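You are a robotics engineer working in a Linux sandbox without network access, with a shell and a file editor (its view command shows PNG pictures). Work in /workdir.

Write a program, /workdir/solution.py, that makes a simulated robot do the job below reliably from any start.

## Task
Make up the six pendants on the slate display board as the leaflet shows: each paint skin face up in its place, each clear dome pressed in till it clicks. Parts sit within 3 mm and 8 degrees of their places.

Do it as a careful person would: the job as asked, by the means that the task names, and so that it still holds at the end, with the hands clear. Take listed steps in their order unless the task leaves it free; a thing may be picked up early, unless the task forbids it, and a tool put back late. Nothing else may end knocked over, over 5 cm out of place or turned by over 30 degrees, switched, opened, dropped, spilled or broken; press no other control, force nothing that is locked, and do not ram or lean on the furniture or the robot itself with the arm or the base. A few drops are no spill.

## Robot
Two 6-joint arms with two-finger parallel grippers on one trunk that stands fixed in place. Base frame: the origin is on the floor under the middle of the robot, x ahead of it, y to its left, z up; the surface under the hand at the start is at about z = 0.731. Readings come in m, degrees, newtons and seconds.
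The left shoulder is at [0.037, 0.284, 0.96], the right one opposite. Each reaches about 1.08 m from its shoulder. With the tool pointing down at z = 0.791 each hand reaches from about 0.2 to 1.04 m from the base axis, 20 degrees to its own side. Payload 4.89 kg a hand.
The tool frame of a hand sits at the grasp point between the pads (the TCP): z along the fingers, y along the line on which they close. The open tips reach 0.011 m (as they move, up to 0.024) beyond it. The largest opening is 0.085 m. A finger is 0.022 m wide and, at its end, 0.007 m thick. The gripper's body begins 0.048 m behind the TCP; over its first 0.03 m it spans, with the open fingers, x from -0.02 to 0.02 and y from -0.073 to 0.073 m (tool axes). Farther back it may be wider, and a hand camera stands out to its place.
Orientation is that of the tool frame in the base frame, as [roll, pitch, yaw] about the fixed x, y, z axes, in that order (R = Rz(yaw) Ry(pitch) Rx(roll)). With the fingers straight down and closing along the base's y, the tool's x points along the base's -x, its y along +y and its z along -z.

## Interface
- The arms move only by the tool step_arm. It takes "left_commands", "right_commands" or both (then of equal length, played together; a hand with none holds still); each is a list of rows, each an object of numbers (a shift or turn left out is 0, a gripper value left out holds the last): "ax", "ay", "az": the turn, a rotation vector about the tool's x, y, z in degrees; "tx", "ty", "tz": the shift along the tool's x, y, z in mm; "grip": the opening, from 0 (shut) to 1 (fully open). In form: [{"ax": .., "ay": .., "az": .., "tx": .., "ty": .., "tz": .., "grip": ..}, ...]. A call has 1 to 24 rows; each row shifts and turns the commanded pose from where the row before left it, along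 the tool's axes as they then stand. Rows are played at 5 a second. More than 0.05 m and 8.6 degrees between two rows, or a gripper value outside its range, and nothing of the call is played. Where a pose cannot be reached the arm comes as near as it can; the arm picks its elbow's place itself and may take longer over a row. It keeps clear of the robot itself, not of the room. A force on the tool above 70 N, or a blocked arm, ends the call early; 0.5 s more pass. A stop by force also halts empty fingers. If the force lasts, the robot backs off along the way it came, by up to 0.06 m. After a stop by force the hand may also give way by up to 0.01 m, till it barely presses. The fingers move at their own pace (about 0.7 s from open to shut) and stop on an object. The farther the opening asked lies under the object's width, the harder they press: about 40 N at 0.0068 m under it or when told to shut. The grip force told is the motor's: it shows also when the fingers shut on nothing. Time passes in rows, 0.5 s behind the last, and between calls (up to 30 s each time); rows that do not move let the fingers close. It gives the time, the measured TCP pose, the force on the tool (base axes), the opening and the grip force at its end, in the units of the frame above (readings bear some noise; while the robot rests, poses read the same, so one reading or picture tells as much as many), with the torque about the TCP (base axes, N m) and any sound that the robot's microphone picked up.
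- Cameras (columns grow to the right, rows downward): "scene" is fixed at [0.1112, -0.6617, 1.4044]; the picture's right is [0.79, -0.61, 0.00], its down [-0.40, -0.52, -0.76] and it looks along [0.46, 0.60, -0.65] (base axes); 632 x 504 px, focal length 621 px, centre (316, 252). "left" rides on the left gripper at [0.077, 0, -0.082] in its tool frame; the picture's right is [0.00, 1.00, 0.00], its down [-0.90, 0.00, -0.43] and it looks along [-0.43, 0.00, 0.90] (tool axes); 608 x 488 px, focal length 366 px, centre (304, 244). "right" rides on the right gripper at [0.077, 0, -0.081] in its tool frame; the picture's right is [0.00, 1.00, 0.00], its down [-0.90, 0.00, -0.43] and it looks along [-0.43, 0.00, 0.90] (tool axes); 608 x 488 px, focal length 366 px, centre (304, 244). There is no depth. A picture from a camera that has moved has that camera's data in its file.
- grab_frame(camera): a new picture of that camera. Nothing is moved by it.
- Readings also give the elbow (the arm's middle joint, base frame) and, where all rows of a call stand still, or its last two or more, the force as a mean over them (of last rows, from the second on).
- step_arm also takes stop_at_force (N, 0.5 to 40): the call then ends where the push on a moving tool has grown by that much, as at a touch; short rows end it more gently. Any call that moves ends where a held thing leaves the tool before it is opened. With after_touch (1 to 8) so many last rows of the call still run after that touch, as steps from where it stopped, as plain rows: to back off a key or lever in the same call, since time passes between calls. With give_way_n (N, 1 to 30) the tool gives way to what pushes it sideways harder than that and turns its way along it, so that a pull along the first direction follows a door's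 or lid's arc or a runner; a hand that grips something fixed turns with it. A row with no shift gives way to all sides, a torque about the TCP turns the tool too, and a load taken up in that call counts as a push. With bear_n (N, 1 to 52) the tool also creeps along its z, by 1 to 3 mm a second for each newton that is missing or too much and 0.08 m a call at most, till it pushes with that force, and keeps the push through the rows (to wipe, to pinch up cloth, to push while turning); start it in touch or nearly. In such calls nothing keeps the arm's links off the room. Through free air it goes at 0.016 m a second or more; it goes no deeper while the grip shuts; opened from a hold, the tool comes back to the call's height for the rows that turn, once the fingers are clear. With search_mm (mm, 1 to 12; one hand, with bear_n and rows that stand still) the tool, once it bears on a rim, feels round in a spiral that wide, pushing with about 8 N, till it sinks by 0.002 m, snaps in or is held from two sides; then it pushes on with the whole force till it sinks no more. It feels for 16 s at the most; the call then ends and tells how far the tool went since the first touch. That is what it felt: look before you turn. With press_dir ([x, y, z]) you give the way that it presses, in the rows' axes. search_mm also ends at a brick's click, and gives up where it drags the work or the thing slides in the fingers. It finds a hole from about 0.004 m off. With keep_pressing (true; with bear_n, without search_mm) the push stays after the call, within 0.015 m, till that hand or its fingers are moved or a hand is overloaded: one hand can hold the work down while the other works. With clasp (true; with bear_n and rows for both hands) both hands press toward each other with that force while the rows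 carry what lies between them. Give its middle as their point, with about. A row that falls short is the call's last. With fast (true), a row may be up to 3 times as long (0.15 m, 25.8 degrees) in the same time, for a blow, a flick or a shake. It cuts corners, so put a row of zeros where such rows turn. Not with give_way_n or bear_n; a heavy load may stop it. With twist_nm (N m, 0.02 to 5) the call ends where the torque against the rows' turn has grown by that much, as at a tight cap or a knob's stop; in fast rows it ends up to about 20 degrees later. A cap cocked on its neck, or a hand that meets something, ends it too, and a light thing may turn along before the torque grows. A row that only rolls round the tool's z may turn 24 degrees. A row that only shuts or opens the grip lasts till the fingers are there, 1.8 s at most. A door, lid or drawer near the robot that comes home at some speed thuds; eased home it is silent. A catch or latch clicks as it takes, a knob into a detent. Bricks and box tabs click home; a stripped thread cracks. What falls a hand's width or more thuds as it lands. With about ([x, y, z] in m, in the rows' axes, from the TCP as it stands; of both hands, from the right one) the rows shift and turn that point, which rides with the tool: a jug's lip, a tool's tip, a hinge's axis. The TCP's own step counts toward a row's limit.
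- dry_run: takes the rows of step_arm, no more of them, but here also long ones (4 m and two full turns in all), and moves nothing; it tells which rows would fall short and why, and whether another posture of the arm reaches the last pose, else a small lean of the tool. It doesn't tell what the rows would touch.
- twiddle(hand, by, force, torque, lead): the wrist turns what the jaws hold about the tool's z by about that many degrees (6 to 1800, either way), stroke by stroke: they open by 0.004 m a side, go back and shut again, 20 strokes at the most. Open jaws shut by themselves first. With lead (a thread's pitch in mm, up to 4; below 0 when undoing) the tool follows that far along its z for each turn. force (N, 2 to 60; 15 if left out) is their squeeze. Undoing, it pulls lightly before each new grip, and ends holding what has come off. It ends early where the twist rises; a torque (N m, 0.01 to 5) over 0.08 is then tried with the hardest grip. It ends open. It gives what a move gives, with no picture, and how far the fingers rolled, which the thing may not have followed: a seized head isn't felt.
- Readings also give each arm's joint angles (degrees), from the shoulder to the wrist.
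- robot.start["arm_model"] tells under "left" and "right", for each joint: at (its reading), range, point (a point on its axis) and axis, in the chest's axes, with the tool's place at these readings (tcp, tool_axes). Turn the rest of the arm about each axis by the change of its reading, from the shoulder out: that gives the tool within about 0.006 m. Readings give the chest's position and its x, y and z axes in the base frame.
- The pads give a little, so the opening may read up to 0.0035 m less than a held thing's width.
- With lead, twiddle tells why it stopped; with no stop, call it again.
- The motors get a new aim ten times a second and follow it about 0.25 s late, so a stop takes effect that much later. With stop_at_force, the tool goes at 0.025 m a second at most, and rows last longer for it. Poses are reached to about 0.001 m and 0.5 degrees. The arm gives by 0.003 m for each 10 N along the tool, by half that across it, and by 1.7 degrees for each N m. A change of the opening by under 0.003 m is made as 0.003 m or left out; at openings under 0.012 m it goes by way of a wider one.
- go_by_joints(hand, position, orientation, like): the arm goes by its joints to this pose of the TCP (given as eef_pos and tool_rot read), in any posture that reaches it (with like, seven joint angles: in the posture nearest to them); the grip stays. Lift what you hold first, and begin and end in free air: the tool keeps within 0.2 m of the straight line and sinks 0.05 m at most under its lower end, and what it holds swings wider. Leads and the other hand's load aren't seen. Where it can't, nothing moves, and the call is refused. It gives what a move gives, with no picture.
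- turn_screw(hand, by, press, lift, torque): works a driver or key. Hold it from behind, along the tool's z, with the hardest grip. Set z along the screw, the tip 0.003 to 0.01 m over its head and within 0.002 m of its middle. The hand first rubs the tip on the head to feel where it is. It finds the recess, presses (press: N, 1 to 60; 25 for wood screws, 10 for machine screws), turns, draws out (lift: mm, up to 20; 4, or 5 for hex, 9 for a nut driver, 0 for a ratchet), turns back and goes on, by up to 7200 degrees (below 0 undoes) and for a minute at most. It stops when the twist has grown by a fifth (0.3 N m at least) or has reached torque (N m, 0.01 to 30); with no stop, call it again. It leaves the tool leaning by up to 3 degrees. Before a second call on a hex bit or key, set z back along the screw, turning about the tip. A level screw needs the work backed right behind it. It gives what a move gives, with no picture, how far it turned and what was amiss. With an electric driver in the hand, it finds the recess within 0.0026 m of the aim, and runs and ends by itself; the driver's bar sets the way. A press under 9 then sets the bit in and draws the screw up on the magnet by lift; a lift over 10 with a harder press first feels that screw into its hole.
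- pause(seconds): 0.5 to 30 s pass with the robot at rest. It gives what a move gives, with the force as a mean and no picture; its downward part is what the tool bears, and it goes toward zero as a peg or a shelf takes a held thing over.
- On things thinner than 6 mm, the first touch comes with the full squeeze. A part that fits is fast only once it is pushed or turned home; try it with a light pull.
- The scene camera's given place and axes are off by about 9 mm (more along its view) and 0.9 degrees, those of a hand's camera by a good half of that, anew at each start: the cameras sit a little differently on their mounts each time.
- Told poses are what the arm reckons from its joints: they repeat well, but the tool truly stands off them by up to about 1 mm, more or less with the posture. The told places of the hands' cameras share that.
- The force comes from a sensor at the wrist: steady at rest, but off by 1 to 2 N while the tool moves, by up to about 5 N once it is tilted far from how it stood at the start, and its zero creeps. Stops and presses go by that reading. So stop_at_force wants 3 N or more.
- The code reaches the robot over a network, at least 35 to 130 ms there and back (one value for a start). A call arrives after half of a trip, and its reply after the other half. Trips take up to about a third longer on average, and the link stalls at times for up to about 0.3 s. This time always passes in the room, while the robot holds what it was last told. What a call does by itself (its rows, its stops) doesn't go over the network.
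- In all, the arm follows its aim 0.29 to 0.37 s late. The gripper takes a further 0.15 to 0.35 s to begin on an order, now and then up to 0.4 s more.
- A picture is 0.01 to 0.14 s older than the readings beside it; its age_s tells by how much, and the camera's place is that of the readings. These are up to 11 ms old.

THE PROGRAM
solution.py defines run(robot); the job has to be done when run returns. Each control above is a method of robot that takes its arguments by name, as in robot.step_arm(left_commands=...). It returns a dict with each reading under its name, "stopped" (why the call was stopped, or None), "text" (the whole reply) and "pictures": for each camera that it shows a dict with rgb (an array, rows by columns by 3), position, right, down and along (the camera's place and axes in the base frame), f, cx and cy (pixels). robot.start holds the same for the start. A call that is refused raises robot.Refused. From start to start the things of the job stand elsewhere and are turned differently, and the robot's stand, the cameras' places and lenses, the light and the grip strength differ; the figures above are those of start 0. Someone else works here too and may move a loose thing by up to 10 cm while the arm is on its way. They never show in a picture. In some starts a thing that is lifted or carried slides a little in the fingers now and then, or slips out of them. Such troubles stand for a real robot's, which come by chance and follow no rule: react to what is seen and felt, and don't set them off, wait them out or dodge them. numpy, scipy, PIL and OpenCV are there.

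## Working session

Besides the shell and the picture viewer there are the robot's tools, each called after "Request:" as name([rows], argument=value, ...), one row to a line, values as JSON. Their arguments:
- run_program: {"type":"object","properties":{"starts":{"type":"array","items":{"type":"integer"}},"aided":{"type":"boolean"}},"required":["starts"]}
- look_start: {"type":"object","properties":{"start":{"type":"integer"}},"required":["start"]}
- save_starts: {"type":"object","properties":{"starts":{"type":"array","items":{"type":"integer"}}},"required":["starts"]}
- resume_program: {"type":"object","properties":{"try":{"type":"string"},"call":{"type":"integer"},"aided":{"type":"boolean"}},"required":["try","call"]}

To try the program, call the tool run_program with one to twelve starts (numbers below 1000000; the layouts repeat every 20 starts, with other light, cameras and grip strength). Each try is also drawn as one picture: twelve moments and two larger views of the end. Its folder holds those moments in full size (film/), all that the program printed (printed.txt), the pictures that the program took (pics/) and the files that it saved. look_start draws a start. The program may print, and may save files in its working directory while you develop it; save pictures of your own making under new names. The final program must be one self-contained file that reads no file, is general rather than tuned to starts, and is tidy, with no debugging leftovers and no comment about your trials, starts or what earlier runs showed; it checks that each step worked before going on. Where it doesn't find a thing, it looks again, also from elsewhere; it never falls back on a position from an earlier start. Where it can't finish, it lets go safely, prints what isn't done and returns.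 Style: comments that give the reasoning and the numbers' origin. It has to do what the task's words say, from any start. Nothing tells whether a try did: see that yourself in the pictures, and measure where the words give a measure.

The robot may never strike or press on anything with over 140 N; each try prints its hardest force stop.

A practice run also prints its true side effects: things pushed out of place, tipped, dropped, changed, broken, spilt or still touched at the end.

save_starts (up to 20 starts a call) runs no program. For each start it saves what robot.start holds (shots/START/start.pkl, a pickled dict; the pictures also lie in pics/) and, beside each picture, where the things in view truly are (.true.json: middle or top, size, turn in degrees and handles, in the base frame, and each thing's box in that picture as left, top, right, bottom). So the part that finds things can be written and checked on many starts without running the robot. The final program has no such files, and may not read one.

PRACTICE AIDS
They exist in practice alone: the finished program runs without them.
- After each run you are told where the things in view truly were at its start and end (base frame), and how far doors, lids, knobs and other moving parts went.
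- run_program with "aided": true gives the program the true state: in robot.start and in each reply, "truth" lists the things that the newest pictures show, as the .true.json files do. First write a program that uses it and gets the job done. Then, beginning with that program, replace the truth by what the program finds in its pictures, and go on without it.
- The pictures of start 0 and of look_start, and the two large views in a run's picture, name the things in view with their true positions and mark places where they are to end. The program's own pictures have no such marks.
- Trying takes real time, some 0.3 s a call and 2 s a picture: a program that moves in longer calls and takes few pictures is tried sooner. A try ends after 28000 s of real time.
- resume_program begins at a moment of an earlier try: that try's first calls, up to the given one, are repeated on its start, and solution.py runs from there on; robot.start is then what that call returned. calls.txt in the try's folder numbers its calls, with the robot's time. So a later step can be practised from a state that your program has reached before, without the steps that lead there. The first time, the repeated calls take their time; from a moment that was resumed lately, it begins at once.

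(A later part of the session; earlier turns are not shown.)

```bash
cd /workdir && cat src/p2.py
```

```text
# -------------------------------------------------------------------- vision

def tip_of(opening):
    """How far the tips stand beyond the TCP. They swing on links; fitted to touches."""
    return np.sqrt(57.5 ** 2 - (opening / 2 - 5.6) ** 2) - 33.3


def sample(image, pixels):
    """The image's values at an array of fractional (column, row) places."""
    grid = pixels.reshape(len(pixels), -1, 2).astype(np.float32)
    values = cv2.remap(image, grid, None, cv2.INTER_LINEAR)
    return values.reshape(pixels.shape[:-1] + image.shape[2:])


def greenness(logs):
    return logs[..., 1] - (logs[..., 0] + logs[..., 2]) / 2


class View:
    """One picture of a hand's camera."""

    DARK = 20  # grey levels added before the logarithm, so that grain in the dark stays small

    def __init__(self, picture, arm):
        self.arm, self.tool, self.rgb = arm, arm.pose, picture["rgb"]
        self.told = pose(np.array(picture["position"]) * 1000)
        axes = np.transpose([picture[axis] for axis in ("right", "down", "along")])
        self.told[:3, :3] = Rotation.from_matrix(axes).as_matrix()
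        self.focus = picture["f"]
        self.centre = np.array([picture["cx"], picture["cy"]]) - 0.5
        # In logarithms an edge is as strong in shadow as in light.
        self.levels = cv2.GaussianBlur(self.rgb.astype(np.float32), (0, 0), 0.7) + self.DARK
        self.logs = np.log(self.levels)
        self.grain = max(0.003, np.median(norm(np.diff(self.logs[::4], axis=1), axis=2)))
        self.clear = np.zeros(self.rgb.shape[:2], np.uint8)
        self.clear[4:-4, 4:-4] = 1
        # Boxes round each finger and its links; wider while the camera's place is unsure.
        half, tip, spare = arm.opening / 2, tip_of(arm.opening), 1 if arm.calibrated else 6
        for depth, across, along in ((11, (half, half + 9), (tip - 40, tip)),
                                     (8, (half + 5, half + 16), (tip - 42, tip - 8)),
                                     (15, (half + 3, half + 26), (-60, tip - 42))):
            for side in (-1, 1):
                box = itertools.product((-depth - spare, depth + spare),
                                        (side * (across[0] - spare), side * (across[1] + spare)),
                                        (along[0], along[1] + spare))
                self.blank(self.clear, apply(self.tool, list(box)))

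    @property
    def camera(self):
        return self.told @ self.arm.mount_error

    @property
    def eye(self):
        return self.camera[:3, 3]

    def project(self, points, camera=None):
        camera = self.camera if camera is None else camera
        local = (points - camera[:3, 3]) @ camera[:3, :3]
        return self.centre + self.focus * local[..., :2] / np.maximum(local[..., 2:], 5)

    def blank(self, mask, points):
        """Strike the convex hull of these points from a mask."""
        cv2.fillConvexPoly(mask, cv2.convexHull(np.int32(np.round(self.project(points)))), 0)

    def without(self, things):
        """This view with these things masked, for measuring what lies behind them."""
        other = object.__new__(View)
        other.__dict__.update(self.__dict__)
        mask = np.ones_like(self.clear)
        for thing in things:
            self.blank(mask, apply(thing.pose, thing.shape.hull))
        other.clear = self.clear & cv2.erode(mask, np.ones((7, 7), np.uint8))
        return other

    def shows(self, points):
        return sample(self.clear, self.project(points)) > 0

    def slid(self, where, rise):
        """A pose moved along the line of sight, so that it shows at the same place."""
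        sight = self.eye - where[:3, 3]
        return pose(sight * rise / sight[2]) @ where

    def colour(self, where, radius, z):
        """Median colour on a disc about a pose's axis: hue, saturation and logarithms."""
        points = apply(where, np.vstack([circle(radius * share, z, count=30)[:, :3]
                                         for share in (0.3, 0.6, 0.8, 1)]))
        shown = self.shows(points)
        logs = np.median(sample(self.logs, self.project(points[shown | ~shown.any()])), axis=0)
        rgb = np.maximum(np.exp(logs) - self.DARK, 1)
        hue, saturation, _ = cv2.cvtColor(rgb[None, None], cv2.COLOR_RGB2HSV)[0, 0]
        return hue, saturation, logs


class Trace:
    """Where a view shows the edges that are expected at a pose.

    slide lets the whole pattern shift by so many pixels first, which keeps
    single samples from settling on a parallel edge. window is how far, in
    pixels, each sample then looks for itself.
    """

    STEP = 0.5  # pixels between the samples across an edge

    def __init__(self, view, edges, where, window=0.7, slide=0):
        edges = facing_edges(edges, where, view.eye)
        points = apply(where, edges[:, :3])
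        used = view.shows(points) if len(edges) else np.zeros(0, bool)
        self.view, self.points = view, edges[used, :3]
        self.share, self.score = used.sum() / max(1, len(edges)), 0.0
        self.usable = used.sum() >= 8
        if not self.usable:
            return
        pixels = view.project(points[used])
        along = unit(view.project(apply(where, self.points + 0.1 * edges[used, 3:6])) - pixels)
        self.normals = along[:, ::-1] * (1, -1)
        reach = np.ceil(slide + 2 * window + 2)
        across = np.arange(-reach, reach + 0.1, self.STEP)
        patch = sample(view.levels, pixels[:, None, None]
                       + across[:, None, None] * self.normals[:, None, None]
                       + np.array([-1.5, 0, 1.5])[:, None] * along[:, None, None])
        patch /= patch.mean(axis=(1, 2), keepdims=True)
        profile = patch.mean(axis=2)
        slope = norm(profile[:, 2:] - profile[:, :-2], axis=2) + 1e-9
        sideways = norm(patch[:, 1:-1, 2] - patch[:, 1:-1, 0], axis=2) / 3
        across = across[1:-1]
        # An edge counts fully once it stands clear of the grain and runs the right way.
        merit = slope ** 2 / (slope ** 2 + view.grain ** 2 + 4 * sideways ** 2)
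        rows, expected = np.arange(len(pixels)), np.zeros(len(pixels))
        if slide:
            ridge = merit * (slope / ndimage.maximum_filter1d(slope, 7, axis=1)) ** 2
            shifts = np.mgrid[-slide:slide + 1, -slide:slide + 1].reshape(2, -1).T
            moves = shifts[norm(shifts, axis=1) <= slide] @ self.normals.T
            cells = np.round((moves - across[0]) / self.STEP).astype(int)
            expected = moves[np.argmax(ridge[rows, cells].sum(axis=1))]
        crest = np.zeros(slope.shape, bool)
        crest[:, 1:-1] = (slope[:, 1:-1] >= slope[:, :-2]) & (slope[:, 1:-1] > slope[:, 2:])
        liking = crest * merit * np.exp(-0.5 * ((across - expected[:, None]) / (1.5 * window)) ** 2)
        best = np.clip(np.argmax(liking, axis=1), 1, len(across) - 2)
        before, peak, after = (slope[rows, best + i] for i in (-1, 0, 1))
        vertex = (after - before) / np.maximum(2 * (2 * peak - before - after), 1e-9)
        found = across[best] + self.STEP * np.clip(vertex, -1, 1)
        self.targets = pixels + found[:, None] * self.normals
        self.weights = (crest * merit)[rows, best] * np.exp(-0.5 * ((found - expected) / window) ** 2)
        self.score = float(self.weights.mean())

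    def misfit(self, where, camera=None):
        """Weighted distances from the edges. Errors along an edge are not independent,
        so that a view counts like 40 samples with 0.3 pixels of noise."""
        pixels = self.view.project(apply(where, self.points), camera)
        scale = np.sqrt(self.weights * min(1, 40 / len(pixels))) / 0.3
        return scale * np.sum((pixels - self.targets) * self.normals, axis=1)


def improve(residuals, values):
    """One Gauss-Newton step."""
    now = residuals(values)
    slopes = np.transpose([(residuals(values + step) - now) / 0.01
                           for step in 0.01 * np.eye(len(values))])
    return values - np.linalg.lstsq(slopes, now, rcond=None)[0]


# How far a fit may stray from its guess: shifts and turns in the thing's own axes.
LYING = np.array([20, 20, 0.2, 0.3, 0.3, 20])
LEVEL = np.array([20, 20, 15, 0.5, 0.5, 20])
FREE = np.array([20, 20, 15, 15, 15, 20])
SCORE = operator.itemgetter(1)  # of what fit returns


def fit(views, edges, guess, leeway, slide=4):
    """The pose near a guess at which the edges lie on those of the views, and a
    score from 0 to 1: the share of them that the worst view bears out."""
    def placed(values):
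        return guess @ pose(values[:3], (*values[3:5], 0)) @ flat(0, 0, 0, values[5])

    def sized(values):
        return placed(values) @ np.diag([1 + values[6] / 100] * 3 + [1])

    # Light and blur make things seem up to half a percent larger or smaller than they are.
    found, leeway = np.zeros(7), np.r_[leeway, 0.4]
    for window in (2, 1.5, 1.2, 1, 0.7, 0.7):
        traces = [Trace(view, edges, sized(found), window, slide) for view in views]
        traces, slide = [trace for trace in traces if trace.usable], 0
        if not traces:
            return guess, 0.0
        found = improve(lambda values: np.concatenate(
            [trace.misfit(sized(values)) for trace in traces] + [values / leeway]), found)
    return placed(found), min(trace.score for trace in traces)


def edge_map(view, grid, cell):
    """The edges of a view, redrawn on a level grid of points. Their directions are given
    as doubled angles, so that it doesn't matter which side is the brighter."""
    pixels, height = view.project(grid), view.eye[2] - grid[0, 0, 2]
    # Beyond some 55 degrees from the vertical, things are too distorted to be matched.
    clear = sample(view.clear, pixels) * (norm(grid - view.eye, axis=2) < 1.75 * height)
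    clear = cv2.erode(clear, np.ones((3, 3), np.uint8))
    blur = max(0.3, 0.5 * cell * view.focus / height)
    logs = sample(cv2.GaussianBlur(view.logs, (0, 0), blur), pixels)
    dx, dy = cv2.Scharr(logs, -1, 0, 1), cv2.Scharr(logs, -1, 1, 0)
    energy = np.sum(dx * dx + dy * dy, axis=2)
    floor = 3 * np.percentile(energy[clear > 0], 40) + 1e-6 if clear.any() else 1
    doubled = np.dstack([np.sum(dx * dx - dy * dy, axis=2), np.sum(2 * dx * dy, axis=2)])
    return np.float32(doubled * (clear / (energy + floor))[..., None])


def edge_pattern(view, edges, where, pivot, half, cell):
    """How edges at a pose would show in an edge map through the pivot, half cells round it."""
    edges, sight = facing_edges(edges, where, view.eye), view.eye - apply(where, pivot)
    flatten = where[:3, :3].T @ np.r_[np.eye(2), [-sight[:2] / sight[2]]]
    cells = np.clip(np.round((edges[:, :3] - pivot) @ flatten / cell), -half, half).astype(int) + half
    tx, ty = unit(edges[:, 3:6] @ flatten).T
    pattern = np.zeros((2 * half + 1, 2 * half + 1, 2), np.float32)
    np.add.at(pattern, tuple(cells.T), np.c_[ty * ty - tx * tx, -2 * tx * ty] / max(1, len(edges)))
    return pattern


def search(views, edges, place, spread, heights, turns, cell):
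    """Poses, the best first, at which edges agree with all views: within spread of a
    place, at any of these heights and turned in any of these ways."""
    points = facing_edges(edges, np.eye(4), (0, 0, 1000))[:, :3]
    pivot = np.array([0, 0, points[:, 2].mean()])
    half, reach = int(1.1 * norm(points - pivot, axis=1).max() / cell) + 2, int(spread / cell)
    steps = cell * np.arange(-reach - half, reach + half + 1)
    grid = np.dstack(np.broadcast_arrays(place[0] + steps[:, None], place[1] + steps, pivot[2]))
    turns = [turn @ pose(-pivot) for turn in turns]
    middle = pose((*place[:2], np.mean(heights) + pivot[2]))
    patterns = [np.dstack([edge_pattern(view, edges, middle @ turn, pivot, half, cell)
                           for view in views]) for turn in turns]
    best, which = [], []
    for z in heights:
        seen = np.dstack([edge_map(view, grid + (0, 0, z), cell) for view in views]) / len(views)
        scores = np.array([cv2.matchTemplate(seen, pattern, cv2.TM_CCORR) for pattern in patterns])
        best.append(scores.max(axis=0))
        which.append(scores.argmax(axis=0))
    best = np.array(best)
    peaks = np.argwhere((best > 0.22) & (best == ndimage.maximum_filter(best, (5, 9, 9))))
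    return [pose(grid[i + half, j + half] + (0, 0, heights[k])) @ turns[which[k][i, j]]
            for k, i, j in peaks[np.argsort(-best[tuple(peaks.T)])]]


def loop_score(views, where):
    """How well the better view shows a bezel's loop; its wall may hide it from the other."""
    return max(Trace(view, LOOP, where, 0.8, 1).score for view in views)


def turned_to_loop(views, where):
    """A bezel's pose, turned about its axis to where the views show the loop, and how well."""
    turns = (where @ flat(0, 0, 0, yaw) for yaw in range(0, 360, 3))
    return max(((turned, loop_score(views, turned)) for turned in turns), key=SCORE)
```

```bash
cd /workdir && cat src/p3.py
```

```text
# ----------------------------------------------------------------- the table

class Thing:
    """Something that was seen on the table."""

    def __init__(self, shape, where, colour=None):
        self.shape, self.pose, self.colour = shape, where, colour
        self.seated, self.level = False, True
        self.spread = 22  # how far it may lie from that pose
        self.sighting = np.inf  # distance of the best look at it so far
        self.failures = []  # the arms that have had trouble with it

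    @property
    def middle(self):
        return apply(self.pose, self.shape.middle)

    def distance(self, points):
        return self.shape.distance(apply(inv(self.pose), points))

    def beside(self, points):
        """Distance of points from the thing as seen from above; negative over it."""
        local = apply(inv(self.pose), np.c_[points[:, :2], np.full(len(points), self.pose[2, 3])])
        if self.shape.round:
            return norm(local[:, :2], axis=1) - self.shape.width / 2
        return (abs(local[:, :2]) - (self.shape.length / 2, self.shape.width / 2)).max(axis=1)

    @property
    def top(self):
        return self.pose[2, 3] + self.shape.height


def least_glare(views, where):
    return max(views, key=lambda view: view.colour(where, 12, SKIN.height)[1])


def paint_of(views, where):
    """The name of the paint on a disc at this pose, or None if it shows none."""
    hue, saturation, _ = least_glare(views, where).colour(where, 12, SKIN.height)
    name = min(HUES, key=lambda paint: abs(wrapped(hue - HUES[paint])))
    if name in ("red", "pink"):  # near in hue, but pink is the paler
        name = "red" if wrapped(hue) + 30 * (saturation - 0.5) > -1 else "pink"
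    # The table is a dull green and bare wood a dull yellow, so those two must be vivid.
    vivid = saturation > {"green": 0.36, "yellow": 0.6}.get(name, 0.25)
    return name if vivid and abs(wrapped(hue - HUES[name])) < min(25, abs(hue - WOOD_HUE)) else None


def pattern_of(view, where):
    """Spectrum of a skin's marbling along rings, without the slow changes that light makes."""
    rings = apply(where, [circle(radius, SKIN.height, count=180)[:, :3] for radius in range(4, 16)])
    spectrum = np.fft.rfft(sample(view.logs, view.project(rings)).mean(axis=2))
    spectrum[:, :3] = 0
    return unit(spectrum)


class Table:
    """What is known of the table, its walls and all that stands on it."""

    CELL = 5

    def __init__(self):
        self.z = 735.0  # about as the brief gives it; measured once the board is found
        xs, ys = np.arange(-100, 1500, self.CELL), np.arange(-1400, 1400, self.CELL)
        self.cells = np.stack(np.meshgrid(xs, ys, indexing="ij"), axis=-1).astype(float)
        self.seen = np.zeros(self.cells.shape[:2], bool)
        self.green = self.seen.copy()
        self.frame = np.eye(4)  # x runs from the front edge to the back wall
        self.low, self.high = np.full(2, -2000.0), np.full(2, 2000.0)  # its corners in that frame
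        self.leaflets = []
        self.surveyed = False
        self.things = []

    def all(self, shape):
        return [thing for thing in self.things if thing.shape is shape]

    def forget(self, thing):
        if thing in self.things:
            self.things.remove(thing)

    # -- room to move

    def chart(self, view):
        """Add a view from high up to the map of the green top, and outline the top anew."""
        points = np.dstack([self.cells, np.full(self.seen.shape, self.z)])
        pixels = view.project(points)
        shown = (sample(view.clear, pixels) > 0) & ((points - view.eye) @ view.camera[:3, 2] > 50)
        shown &= norm(points - view.eye, axis=2) < 2.2 * (view.eye[2] - self.z)
        logs = sample(cv2.GaussianBlur(view.logs, (0, 0), 1.2), pixels)
        # Walls, floor and paper are beige or brown: more red than green, under any colour cast.
        green = shown & (greenness(logs) > 0.055) & (logs[..., 1] > logs[..., 0] + 0.01)
        self.seen |= shown
        self.green |= ndimage.binary_opening(green)
        patches, _ = ndimage.label(self.green)
        sizes = np.bincount(patches.ravel())
        top = self.cells[self.green & (sizes[patches] > 400)]
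        if len(top) == 0:
            return
        hull = cv2.convexHull(np.float32(top))[:, 0]
        # The top is far longer than deep, so it is narrowest straight across.
        yaw = min(np.arange(-60, 60, 0.5), key=lambda a: np.ptp(hull @ flat(0, 0, 0, a)[:2, 0]))
        self.frame = flat(0, 0, 0, yaw)
        local = hull @ self.frame[:2, :2]
        self.low, self.high = local.min(axis=0), local.max(axis=0)

    def find_leaflets(self):
        """Find the leaflets by their lower edges: green before and beside, none behind."""
        points = self.cells.reshape(-1, 2)
        explained = self.green.copy()
        for thing in self.things:
            if not thing.shape.round:
                explained |= thing.beside(points).reshape(explained.shape) < 8
        evidence = np.float32(self.seen) - 2 * np.float32(explained & self.seen)
        evidence[(self.cells @ self.frame[:2, 0] < self.low[0] + 50)] = -1
        span = np.arange(-250, 251, self.CELL)
        around = np.stack(np.meshgrid(span, span, indexing="ij"), axis=-1)
        yaws, scores = yaw_of(self.frame) + np.arange(-16, 17, 2), []
        for yaw in yaws:
            behind, aside = np.moveaxis(around @ flat(0, 0, 0, yaw)[:2, :2], 2, 0)
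            inner = (behind >= 0) & (behind < 30) & (abs(aside) < LEAFLET_WIDTH / 2)
            outer = (behind >= -15) & (behind < 30) & (abs(aside) < LEAFLET_WIDTH / 2 + 25)
            outer &= ~inner
            scores.append(np.minimum(cv2.filter2D(evidence, -1, inner / inner.sum()),
                                     -cv2.filter2D(evidence, -1, outer / outer.sum())))
        best, self.leaflets = np.max(scores, axis=0), []
        while best.max() > 0.4:
            peak = np.unravel_index(np.argmax(best), best.shape)
            yaw = yaws[np.argmax([score[peak] for score in scores])]
            self.leaflets.append(flat(*self.cells[peak], 0, yaw))
            local = (self.cells - self.cells[peak]) @ self.leaflets[-1][:2, :2]
            best[(abs(local) < (100, LEAFLET_WIDTH)).all(axis=2)] = 0

    def leaflet_distance(self, points):
        distance = np.full(points.shape[:-1], np.inf)
        for leaflet in self.leaflets:
            x, y, z = np.moveaxis(apply(inv(raised(leaflet, self.z)), points), -1, 0)
            face = (z * LEAFLET_DEPTH - x * LEAFLET_HEIGHT) / np.hypot(LEAFLET_DEPTH, LEAFLET_HEIGHT)
            side = np.max([face, z - LEAFLET_HEIGHT, x - LEAFLET_DEPTH - 50], axis=0)
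            end = abs(y) - LEAFLET_WIDTH / 2
            distance = np.minimum(distance, np.where((side > 0) & (end > 0), np.hypot(side, end),
                                                     np.maximum(side, end)))
        return distance

    def room(self, points):
        """Distance of points from all that is tall. Beyond the known top there is taken
        to be wall, except on the robot's side."""
        x, y, z = np.moveaxis(apply(inv(self.frame), points), -1, 0)
        distance = np.min([self.high[0] - x, self.high[1] - y, y - self.low[1],
                           self.leaflet_distance(points)], axis=0)
        return distance if self.surveyed else np.minimum(distance, z - self.z - LEAFLET_HEIGHT)

    def lattice(self, spacing, border):
        """Evenly spread points on the top."""
        axes = [np.linspace(low + border, high - border,
                            max(1, int(np.ceil((high - low - 2 * border) / spacing)) + 1))
                for low, high in zip(self.low, self.high)]
        return apply(self.frame, [(x, y, self.z) for x, y in itertools.product(*axes)])

    def free_spots(self, part):
        """Places on the bare top where a part can lie in any turn, with room for the fingers."""
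        radius = norm(part.shape.hull[0, :2]) + 25
        spots = self.lattice(30, radius + 20)
        bare = ndimage.distance_transform_edt(ndimage.binary_closing(self.green, iterations=5))
        cells = np.int32((spots[:, :2] - self.cells[0, 0]) / self.CELL)
        free = bare[cells[:, 0], cells[:, 1]] * self.CELL > radius - 15
        for thing in self.things:
            if thing is not part:
                free &= thing.beside(spots) > radius
        return spots[free]

    # -- things

    def supports(self, shape, place):
        """The heights at which a part could lie level at this place, the likeliest first."""
        point = np.array([place], float)
        beneath = [thing for thing in self.things
                   if thing.shape.length > max(50, shape.length) and thing.beside(point) < 4]
        heights = sorted((thing.top for thing in beneath), reverse=True)
        if shape is SKIN and any(thing.shape is REST for thing in beneath):
            heights.insert(0, self.z + POST_HEIGHT)
        return heights + [self.z] * all(thing.beside(point) > -4 for thing in beneath)

    def settle(self, view, shape, point):
        """Fit a round part that shows at a point of one view, taking it to lie level."""
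        edges, rim = (CUP, 11) if shape is BEZEL else (shape.edges, 4)
        guess = view.slid(pose(point), self.supports(shape, point)[0] + rim - point[2])
        return fit([view], edges, raised(guess, -rim), LYING + (0, 0, 2, 0, 0, 0), 8)

    def locate(self, views, part):
        """Measure a part in views from two sides, however it lies. Says whether it is there."""
        shape, yaw = part.shape, yaw_of(part.pose)
        if shape.round:
            turns = [flat(0, 0, 0, way) @ pose(turn=(tilt, 0, 0)) for tilt, stride in
                     ((0, 360), (15, 45), (30, 30), (45, 30)) for way in range(0, 360, stride)]
        else:
            turns = [flat(0, 0, 0, yaw + turn) @ pose(turn=tilt)
                     for turn in np.arange(-part.spread, part.spread, 9) / 3
                     for tilt in itertools.product((0, 14, -14, 28, -28), (0, 7, -7), [0])]
        edges, cell = CUP if shape is BEZEL else shape.edges, 1 if shape.round else 2.5
        # Its like, known to be another, must not pass for it; nor any ring for a dome.
        rivals = [thing for thing in self.things if thing is not part
                  and (thing.shape is shape or shape is DOME and thing.shape.round)]

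        def vacant(where):
            return all(norm(thing.middle - apply(where, shape.middle)) > 13 for thing in rivals)

        guesses = search(views, edges, part.middle, part.spread,
                         self.z + np.arange(0, 48, 2.5 * cell), turns, cell)
        finds = []
        for guess in list(filter(vacant, guesses))[:8]:
            where, score = fit(views, edges, guess, FREE, 2)
            paint = paint_of(views, where) if shape is SKIN else None
            if score < 0.42 or not vacant(where) or shape is SKIN and not paint:
                continue
            if shape is BEZEL:
                where, loop = turned_to_loop(views, where)
                where, score = fit(views, BEZEL.edges, where, FREE, 0)[0], min(score, loop - 0.1)
            finds.append((where, score + (score > 0.42 and paint == part.colour), paint))
        where, score, paint = max(finds, key=SCORE, default=(None, 0, None))
        if score < 0.42:
            return False
        part.pose, part.colour, part.spread, part.sighting = where, paint, 22, 0
        part.level = tilt_of(where) < (12 if shape is DOME else 5)
        if shape.round and part.level:
            # What it lies on tells its height better than the views do.
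            x, y, z = part.middle - shape.middle
            support = min(self.supports(shape, part.middle), key=lambda height: abs(height - z))
            part.level = abs(support - z) < 2
            if part.level:
                part.pose = flat(x, y, support, yaw_of(where))
        return True

    def enter(self, view, shape, where, colour=None):
        """Note a sighting, as a thing already known if it can be that one."""
        single = shape in (BOARD, REST, MAT)
        known = [thing for thing in self.all(shape) if single or apart(thing.pose, where) < 25]
        thing = known[0] if known else Thing(shape, where, colour)
        if not known:
            self.things.append(thing)
        if single and where[:3, 1] @ thing.pose[:3, 1] < 0:
            where = where @ flat(0, 0, 0, 180)  # they look the same both ways round
        sighting = norm(view.eye - where[:3, 3]) * (1 if view.arm.calibrated else 3)
        # A place is good to about a hundredth of the distance; beyond that, the thing has moved.
        moved = single and norm(offset(thing.pose, where)) > 0.015 * sighting
        if not thing.seated and (sighting < thing.sighting or moved):
            thing.pose, thing.colour, thing.sighting = where, colour, sighting
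        return thing

    def scan(self, view, outline, z, yaws, cell):
        """Poses, the best first, at which a level outline shows anywhere in a view."""
        height, ahead = view.eye[2] - z, view.camera[:3, 2]
        place = view.eye + 0.8 * height * ahead
        return search([view], outline, place, height, [z], [flat(0, 0, 0, yaw) for yaw in yaws], cell)

    def spot_large(self, view):
        """Find the board, the strips, the skin rest and the mat in a view."""
        found = []
        for shape in (BOARD, STRIP, REST, MAT):
            ways = 2 if shape is STRIP else 1
            guesses = self.scan(view, shape.outline, self.z, np.arange(0, 180 * ways, 3), 3.2)
            for guess in guesses[:3 * ways]:
                if any(thing.beside(guess[None, :3, 3]) < 0 for thing in found
                       if shape is not STRIP or thing.shape is STRIP):
                    continue
                where, score = max((fit([view], shape.edges, view.slid(guess, rise), LEVEL)
                                    for rise in (0, -12, 12)), key=SCORE)
                hue, saturation, logs = view.colour(where, 20, shape.height)
                wooden = saturation > 0.3 and abs(hue - WOOD_HUE) < 15
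                dark = logs.mean() < np.median(view.logs[view.clear > 0]) - 0.1 and not wooden
                # A bare rectangle is easily mimicked, so it must fit well and have its colour.
                sure = {REST: wooden and score > 0.75, MAT: dark and score > 0.8}.get(shape, score > 0.7)
                if sure and Trace(view, shape.edges, where).share > 0.7:
                    if self.surveyed and shape is not STRIP:
                        where = flat(*view.slid(where, self.z - where[2, 3])[:3, 3], yaw_of(where))
                    found.append(self.enter(view, shape, where))
        return found

    def identify(self, view, point):
        """Tell which round part shows at a point, if any: its shape, pose and paint."""
        where = pose(point)
        if paint_of([view], raised(where, -SKIN.height)):
            found, score = self.settle(view, SKIN, point)
            paint = paint_of([view], found)
            return (SKIN, found, paint) if paint and score > 0.4 else None
        cup, cup_score = self.settle(view, BEZEL, point)
        # Glass shows the colour of what is under it; a bezel is grey and has its loop.
        inside = greenness(view.colour(where, 11, 0)[2])
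        outside = greenness(sample(view.logs, view.project(apply(where, circle(26, 0)[:, :3]))))
        opaque = inside < 0.4 * np.percentile(outside, 15) and np.percentile(outside, 15) > 0.055
        if cup_score > 0.42:
            cup, loop = turned_to_loop([view], cup)
            if opaque or cup_score + loop > 1.25:
                return BEZEL, cup, None
        found, score = self.settle(view, DOME, point)
        return (DOME, found, None) if score > 0.52 and not opaque else None

    def spot_round(self, view):
        """Find the loose bezels, skins and domes in a view."""
        cell, found = max(0.8, (view.eye[2] - self.z) / 330), []
        # Rings of several sizes, for the three kinds lying higher or lower than 12 mm.
        rings = [ring for radius in (17, 18.5, 20, 21.5)
                 for ring in self.scan(view, circle(radius, 0), self.z + 12, [0], cell)[:20]]
        # Pockets, and parts that sit in them, are rings too.
        taken = [apply(strip.pose @ pocket, (0, 0, 4)) for strip in self.all(STRIP)
                 for pocket in POCKETS]
        taken += [apply(thing.pose, (0, 0, 10)) for thing in self.all(BEZEL) if thing.seated]
        taken = [(point, 12) for point in taken]
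        for ring in rings:
            point = ring[:3, 3]
            local = apply(inv(self.frame), point)[:2]
            if (any(norm(np.cross(other - point, unit(view.eye - point))) < gap for other, gap in taken)
                    or (local < self.low - 10).any() or (local > self.high + 10).any()
                    or self.leaflet_distance(np.linspace(point, view.eye, 40)).min() < 8
                    or not view.shows(apply(ring, BEZEL.hull * (1, 1, 0))).all()):
                continue
            identity = self.identify(view, point)
            taken.append((point, 26 if identity else 3))
            if identity:
                found.append(self.enter(view, *identity))
        return found

    def spot(self, view, large=True, keep=None):
        """Bring the things up to date with a view. A loose part is dropped from the
        list when a good look at its place no longer shows it."""
        found = (self.spot_large(view) if large else []) + self.spot_round(view)
        for thing in list(self.things):
            if thing is keep or thing.seated or not thing.shape.round:
                continue
            replaced = any(other is not thing and other.shape.round and other.sighting < thing.sighting
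                           and apart(thing.pose, other.pose) < 20 for other in self.things)
            sight = view.eye - thing.pose[:3, 3]
            plain = (norm(sight) < 330 and sight[2] > 0.85 * norm(sight) and thing.level
                     and view.shows(apply(thing.pose, thing.shape.hull * 1.1)).all())
            if replaced or plain and thing not in found:
                self.forget(thing)
        return found
```

```bash
cd /workdir && cat src/p4.py
```

```text
# ------------------------------------------------------------------ the arms

class Trouble(Exception):
    """A step did not work out; the text says how."""


DOWN = pose(turn=(0, 180, 0))  # fingers down, closing along y, the camera toward -x
OPEN = 85
TOUCH = 4  # the least force that the wrist's sensor tells safely while the tool moves


def between(start, end, yaw=None, stride=45):
    """Poses from start to end, no farther apart than a row may go (50 mm, 8.6 degrees)."""
    yaw = wrapped(yaw_of(end) - yaw_of(start)) if yaw is None else yaw
    rest = offset(flat(0, 0, 0, yaw) @ start, end)[3:]
    shift = end[:3, 3] - start[:3, 3]
    count = int(max(norm(shift) / stride, (abs(yaw) + norm(rest)) / 8.2)) + 1
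    path = []
    for share in np.arange(1, count + 1) / count:
        path.append(flat(0, 0, 0, yaw * share) @ start @ pose(turn=rest * share))
        path[-1][:3, 3] = start[:3, 3] + shift * share
    return path


def carried(tools, points):
    """Points of the tool's frame, for each of many tool poses."""
    return np.einsum("nij,kj->nki", tools[:, :3, :3], points) + tools[:, None, :3, 3]


class Arm:
    """One arm with its gripper and camera."""

    # From the arm model: upper arm, forearm, the wrist's two offsets, and wrist to TCP.
    UPPER, FORE, ASIDE, LINK, HAND = 425, 392, 134, 100, 242

    def __init__(self, robot, name, table):
        self.robot, self.name, self.table, self.other = robot, name, table, None
        self.side = 1 if name == "left" else -1
        self.base = 1000 * np.add(robot.start["chest position"],
                                  robot.start["arm_model"][name]["point"][0])
        self.mount_error, self.calibrated = np.eye(4), False
        self.held, self.in_hand = None, None  # the part in the fingers, and its pose in the tool
        self.bay, self.parked, self.heard = self.bays()[6], False, ""
        self.read(robot.start)
        self.aim = self.pose  # rows count from the commanded pose, which is not told
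        self.mount = inv(self.pose) @ View(robot.start["pictures"][name], self).told

    def read(self, reply):
        turn = Rotation.from_euler("xyz", reply[self.name + "_tool_rot"], degrees=True)
        self.pose = pose(1000 * np.array(reply[self.name + "_eef_pos"]), turn.as_rotvec(degrees=True))
        self.opening = 1000 * reply[self.name + "_width"]
        self.heard += str(reply.get("heard") or "")

    def picture(self):
        return View(self.robot.grab_frame(camera=self.name)["pictures"][self.name], self)

    # -- reach and room

    def posture(self, tools):
        """For tool poses: balls that enclose the arm (centres, radii), the margin to the
        limits of its reach, and the hand's yaw counted on through the last joint."""
        axis, up = tools[:, :3, 2], np.array([0, 0, 1.0])
        wrist = tools[:, :3, 3] - self.HAND * axis
        x, y, _ = (wrist - self.base).T
        heading = np.arctan2(y, x) + self.side * np.arcsin(np.minimum(1, self.ASIDE / np.hypot(x, y)))
        ahead = np.c_[np.cos(heading), np.sin(heading), 0 * heading]
        outward = self.side * np.cross(up, ahead)
        link = unit(np.cross(axis, self.side * outward))
        knuckle = wrist - self.LINK * link
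        forearm_end = knuckle + self.ASIDE * outward
        out, rise = np.sum((knuckle - self.base) * ahead, axis=1), knuckle[:, 2] - self.base[2]
        span = np.hypot(out, rise)
        lift = np.arctan2(rise, out) + np.arccos(np.clip(
            (self.UPPER ** 2 + span ** 2 - self.FORE ** 2) / (2 * self.UPPER * span), -1, 1))
        elbow = self.base + self.UPPER * (np.cos(lift)[:, None] * ahead + np.sin(lift)[:, None] * up)
        roll = np.degrees(np.arctan2(np.sum(np.cross(link, tools[:, :3, 0]) * axis, axis=1),
                                     -np.sum(link * tools[:, :3, 0], axis=1)))
        # The elbow neither folded, stretched nor behind the trunk; the last joint within 175.
        margin = np.min([span - 150, 805 - span, self.UPPER * np.cos(lift) + 130,
                         3 * (170 - abs(roll))], axis=0)
        half, tip = self.opening / 2, tip_of(self.opening)
        hand = [(0, 0, -242, 62), (0, 0, -190, 52), (0, 0, -140, 46), (0, 0, -95, 48), (77, 0, -90, 36)]
        hand += [(0, side * y, z, radius) for side in (-1, 1) for y, z, radius in
                 ((50, -62, 28), (half + 12, tip - 42, 19), (half + 6, tip - 12, 14))]
        if self.held:
            hand += [(*corner, 0) for corner in apply(self.in_hand, self.held.shape.hull[::2])]
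        hand = np.array(hand)
        links = [(knuckle, 65), (forearm_end, 70), (elbow, 80), (self.base + 0 * elbow, 85)]
        links += [(elbow + share * (forearm_end - elbow), 55) for share in (0.25, 0.5, 0.75)]
        links += [(elbow + share * (self.base - elbow) - self.ASIDE * outward, radius)
                  for share, radius in ((0, 85), (0.3, 70), (0.5, 70), (0.7, 70), (1, 90))]
        centres = np.hstack([carried(tools, hand[:, :3]), np.stack([at for at, _ in links], axis=1)])
        return centres, np.r_[hand[:, 3], [r for _, r in links]], margin, np.degrees(heading) + roll

    def room(self, tools, alone=False):
        """For tool poses: how much is to spare, in reach and toward walls, leaflets, the
        table and the other arm (if alone: once that is parked). Below 0 is too little."""
        centres, radii, margin, _ = self.posture(np.asarray(tools))
        gaps = self.table.room(centres) - radii - 12
        # All but the fingers stays above the finished pendants, which stand 45 mm high.
        gaps = np.minimum(gaps, np.where(radii > 25, centres[..., 2] - self.table.z - radii - 20, np.inf))
        others, sizes, _, _ = self.other.posture((self.other.bay if alone else self.other.pose)[None])
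        spacing = norm(centres[:, :, None] - others[0], axis=3) - sizes
        gaps = np.minimum(gaps, spacing.min(axis=2) - radii - 15)
        return np.minimum(margin, gaps.min(axis=1))

    def route(self, goal):
        """A free path to a goal: straight, or else by a place where the hand has room to turn."""
        least = min(0, self.room([self.aim])[0] - 3)  # from a tight spot, no tighter
        height = max(self.aim[2, 3], goal[2, 3])
        places = [np.r_[self.base[:2] + radius * flat(0, 0, 0, self.side * angle)[:2, 0], height + lift]
                  for radius in (400, 520, 640, 760) for angle in range(-75, 31, 15)
                  for lift in (0, 120, 300)]
        places.sort(key=lambda at: norm(at - self.aim[:3, 3]) + norm(at - goal[:3, 3]) + 3 * at[2])
        detours = ([pose(at - end[:3, 3]) @ end for end in (self.aim, goal)] for at in places)
        for stops in itertools.chain([[]], detours):
            stops = np.array([self.aim, *stops, goal])
            yaws, path = self.posture(stops)[3], []
            for start, end, rough in zip(stops, stops[1:], np.diff(yaws)):
                path += between(start, end, rough + wrapped(yaw_of(end) - yaw_of(start) - rough))
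            if self.room(path).min() >= least:
                return path
        return None

    # -- moving

    def rows(self, path):
        return [dict(zip(("tx", "ty", "tz", "ax", "ay", "az"), offset(start, end).tolist()))
                for start, end in zip([self.aim, *path], path)]

    def play(self, path, opening=None, **options):
        """Send a path as rows. Returns why it was stopped, or None."""
        for first in range(0, len(path), 24):
            rows = self.rows(path[first:first + 24])
            if opening is not None and first == 0:
                rows[0]["grip"] = float(opening) / OPEN
            reply = self.robot.step_arm(**{self.name + "_commands": rows}, **options)
            self.read(reply)
            self.aim, self.parked = path[first + len(rows) - 1], False
            if reply["stopped"]:
                self.aim = self.pose
                break
        # Small errors are mostly the servos' scatter, so only a part of them is taken over.
        error = offset(self.aim, self.pose)
        self.aim = nudged(self.aim, error * (0.4 if norm(error) < 1.5 else 1))
        return reply["stopped"]

    def follow(self, path, opening=None):
        """Go along a path through free air, and let the arm settle for a row."""
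        stopped = self.play(path + path[-1:], opening)
        if stopped:
            raise Trouble(stopped)
        if norm(offset(path[-1], self.pose)) > 5:
            raise Trouble("the arm fell short of its goal")

    def travel(self, goal, opening=None):
        path = self.route(goal)
        if path is None:
            raise Trouble("there is no free way for the arm")
        self.follow(path, opening)

    def rise(self, height):
        """Go straight up until the tips are so high above the table."""
        missing = self.table.z + height - apply(self.pose, (0, 0, tip_of(self.opening)))[2]
        if missing > 1:
            self.follow(between(self.aim, raised(self.aim, missing), stride=15))

    def arrive(self, goal, tolerance=0.35):
        """Come to a nearby pose exactly. The joints stick on steps under a millimetre,
        so each try takes a short run-up."""
        for attempt in range(4):
            run_up = pose((2 * (attempt > 0), 0, 4)) @ goal
            self.follow(between(self.aim, run_up, stride=20) + [run_up]
                        + between(run_up, goal, stride=2.5) + [goal])
            if apart(goal, self.pose) < tolerance:
                break

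    def lower(self, depth, stride=1.5):
        """Go straight down by depth, or until something is touched; says whether it was."""
        goal = raised(self.aim, -depth)
        stopped = self.play(between(self.aim, goal, stride=stride) + [goal], stop_at_force=TOUCH)
        if stopped and "as was asked" not in stopped:
            raise Trouble(stopped)
        return bool(stopped)

    def grip(self, opening):
        self.play([self.aim] * 3, opening)

    def bays(self):
        """Poses in which the arm stands aside, from the farthest out."""
        return [flat(*self.base[:2], self.table.z + 330, self.side * angle) @ flat(440, 0, 0, yaw) @ DOWN
                for angle in range(35, -30, -8) for yaw in (0, 60, -60)]

    def park(self):
        """Stand aside, as far out as the walls allow, to leave the table to the other arm."""
        for bay, room in zip(self.bays(), self.room(self.bays())):
            path = self.route(bay) if room > 10 and not self.parked else None
            if path:
                self.follow(path)
                self.bay, self.parked = bay, True

    # -- looking

    def viewpoint(self, point, distance, yaw, lean):
        """The tool pose that shows a point 13 degrees above the picture's middle, clear of
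        the fingers. With no lean, that is nearly straight from above."""
        sight = apply(self.mount, distance * pose(turn=(13, 0, 0))[:3, 2])
        return flat(*point, yaw) @ DOWN @ pose(turn=(0, lean, 0)) @ pose(-sight)

    def viewpoints(self, point, distance, yaw, lean=0, alone=False):
        """The possible poses from which to see a point, those most like the one asked first."""
        options = sorted(itertools.product(range(-180, 180, 15), (-30, -15, 0, 12, 25, 40), (1, 1.3)),
                         key=lambda o: abs(o[0]) / 8 + abs(o[1] - lean) - min(0, o[1]) + 60 * o[2])
        tools = np.array([self.viewpoint(point, distance * farther, yaw + turn, leaning)
                          for turn, leaning, farther in options])
        return tools[self.room(tools, alone) > 5]

    def look_at(self, point, distance, yaw=None, lean=0):
        """Take a picture of a point, or return None if this arm cannot."""
        yaw = yaw_of(self.aim) if yaw is None else yaw
        for goal in self.viewpoints(point, distance, yaw, lean)[:8]:
            path = self.route(goal)
            if path:
                self.follow(path + [goal], OPEN)
                return self.picture()
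        return None

    def calibrate(self, thing):
        """Find how the camera truly sits on the hand, from views of one thing from several
        sides: only the true mount puts it at the same place in all of them."""
        shape, traces, places = thing.shape, [], []
        x, y, _ = thing.pose[:3, 3] - self.base
        values, centre = np.zeros(12), apply(thing.pose, (0, 0, shape.height))
        leeway = np.r_[LEVEL, 5, 5, 5, 0.6, 0.6, 0.6]  # the mount's, as the brief gives it

        def residuals(v):
            where, error = nudged(thing.pose, v[:6]), nudged(np.eye(4), v[6:])
            return np.concatenate([t.misfit(where, t.view.told @ error) for t in traces] + [v / leeway])

        for turn, lean, distance in ((0, 0, 300), (0, 40, 200), (90, 40, 200), (90, 0, 200),
                                     (0, -15, 200), (-90, 0, 200), (-90, 40, 200)):
            view = self.look_at(centre, distance, np.degrees(np.arctan2(y, x)) + turn, lean)
            if view is None:
                continue
            guess = nudged(thing.pose, values[:6])
            where, score = max((fit([view], shape.edges, view.slid(guess, rise), FREE, 18)
                                for rise in (0, -6, 6, -12, 12)), key=SCORE)
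            if score > 0.55:
                traces.append(Trace(view, shape.edges, where))
                values = improve(residuals, improve(residuals, values))
                self.mount_error = nudged(np.eye(4), values[6:])
        scatter = 0.3 * norm(residuals(values)) / np.sqrt(40 * max(1, len(traces)))
        if len(traces) < 5 or scatter > 1.2:
            self.mount_error = np.eye(4)
            raise Trouble(f"the views of the {shape.name} do not agree")
        thing.pose, self.calibrated = nudged(thing.pose, values[:6]), True
```

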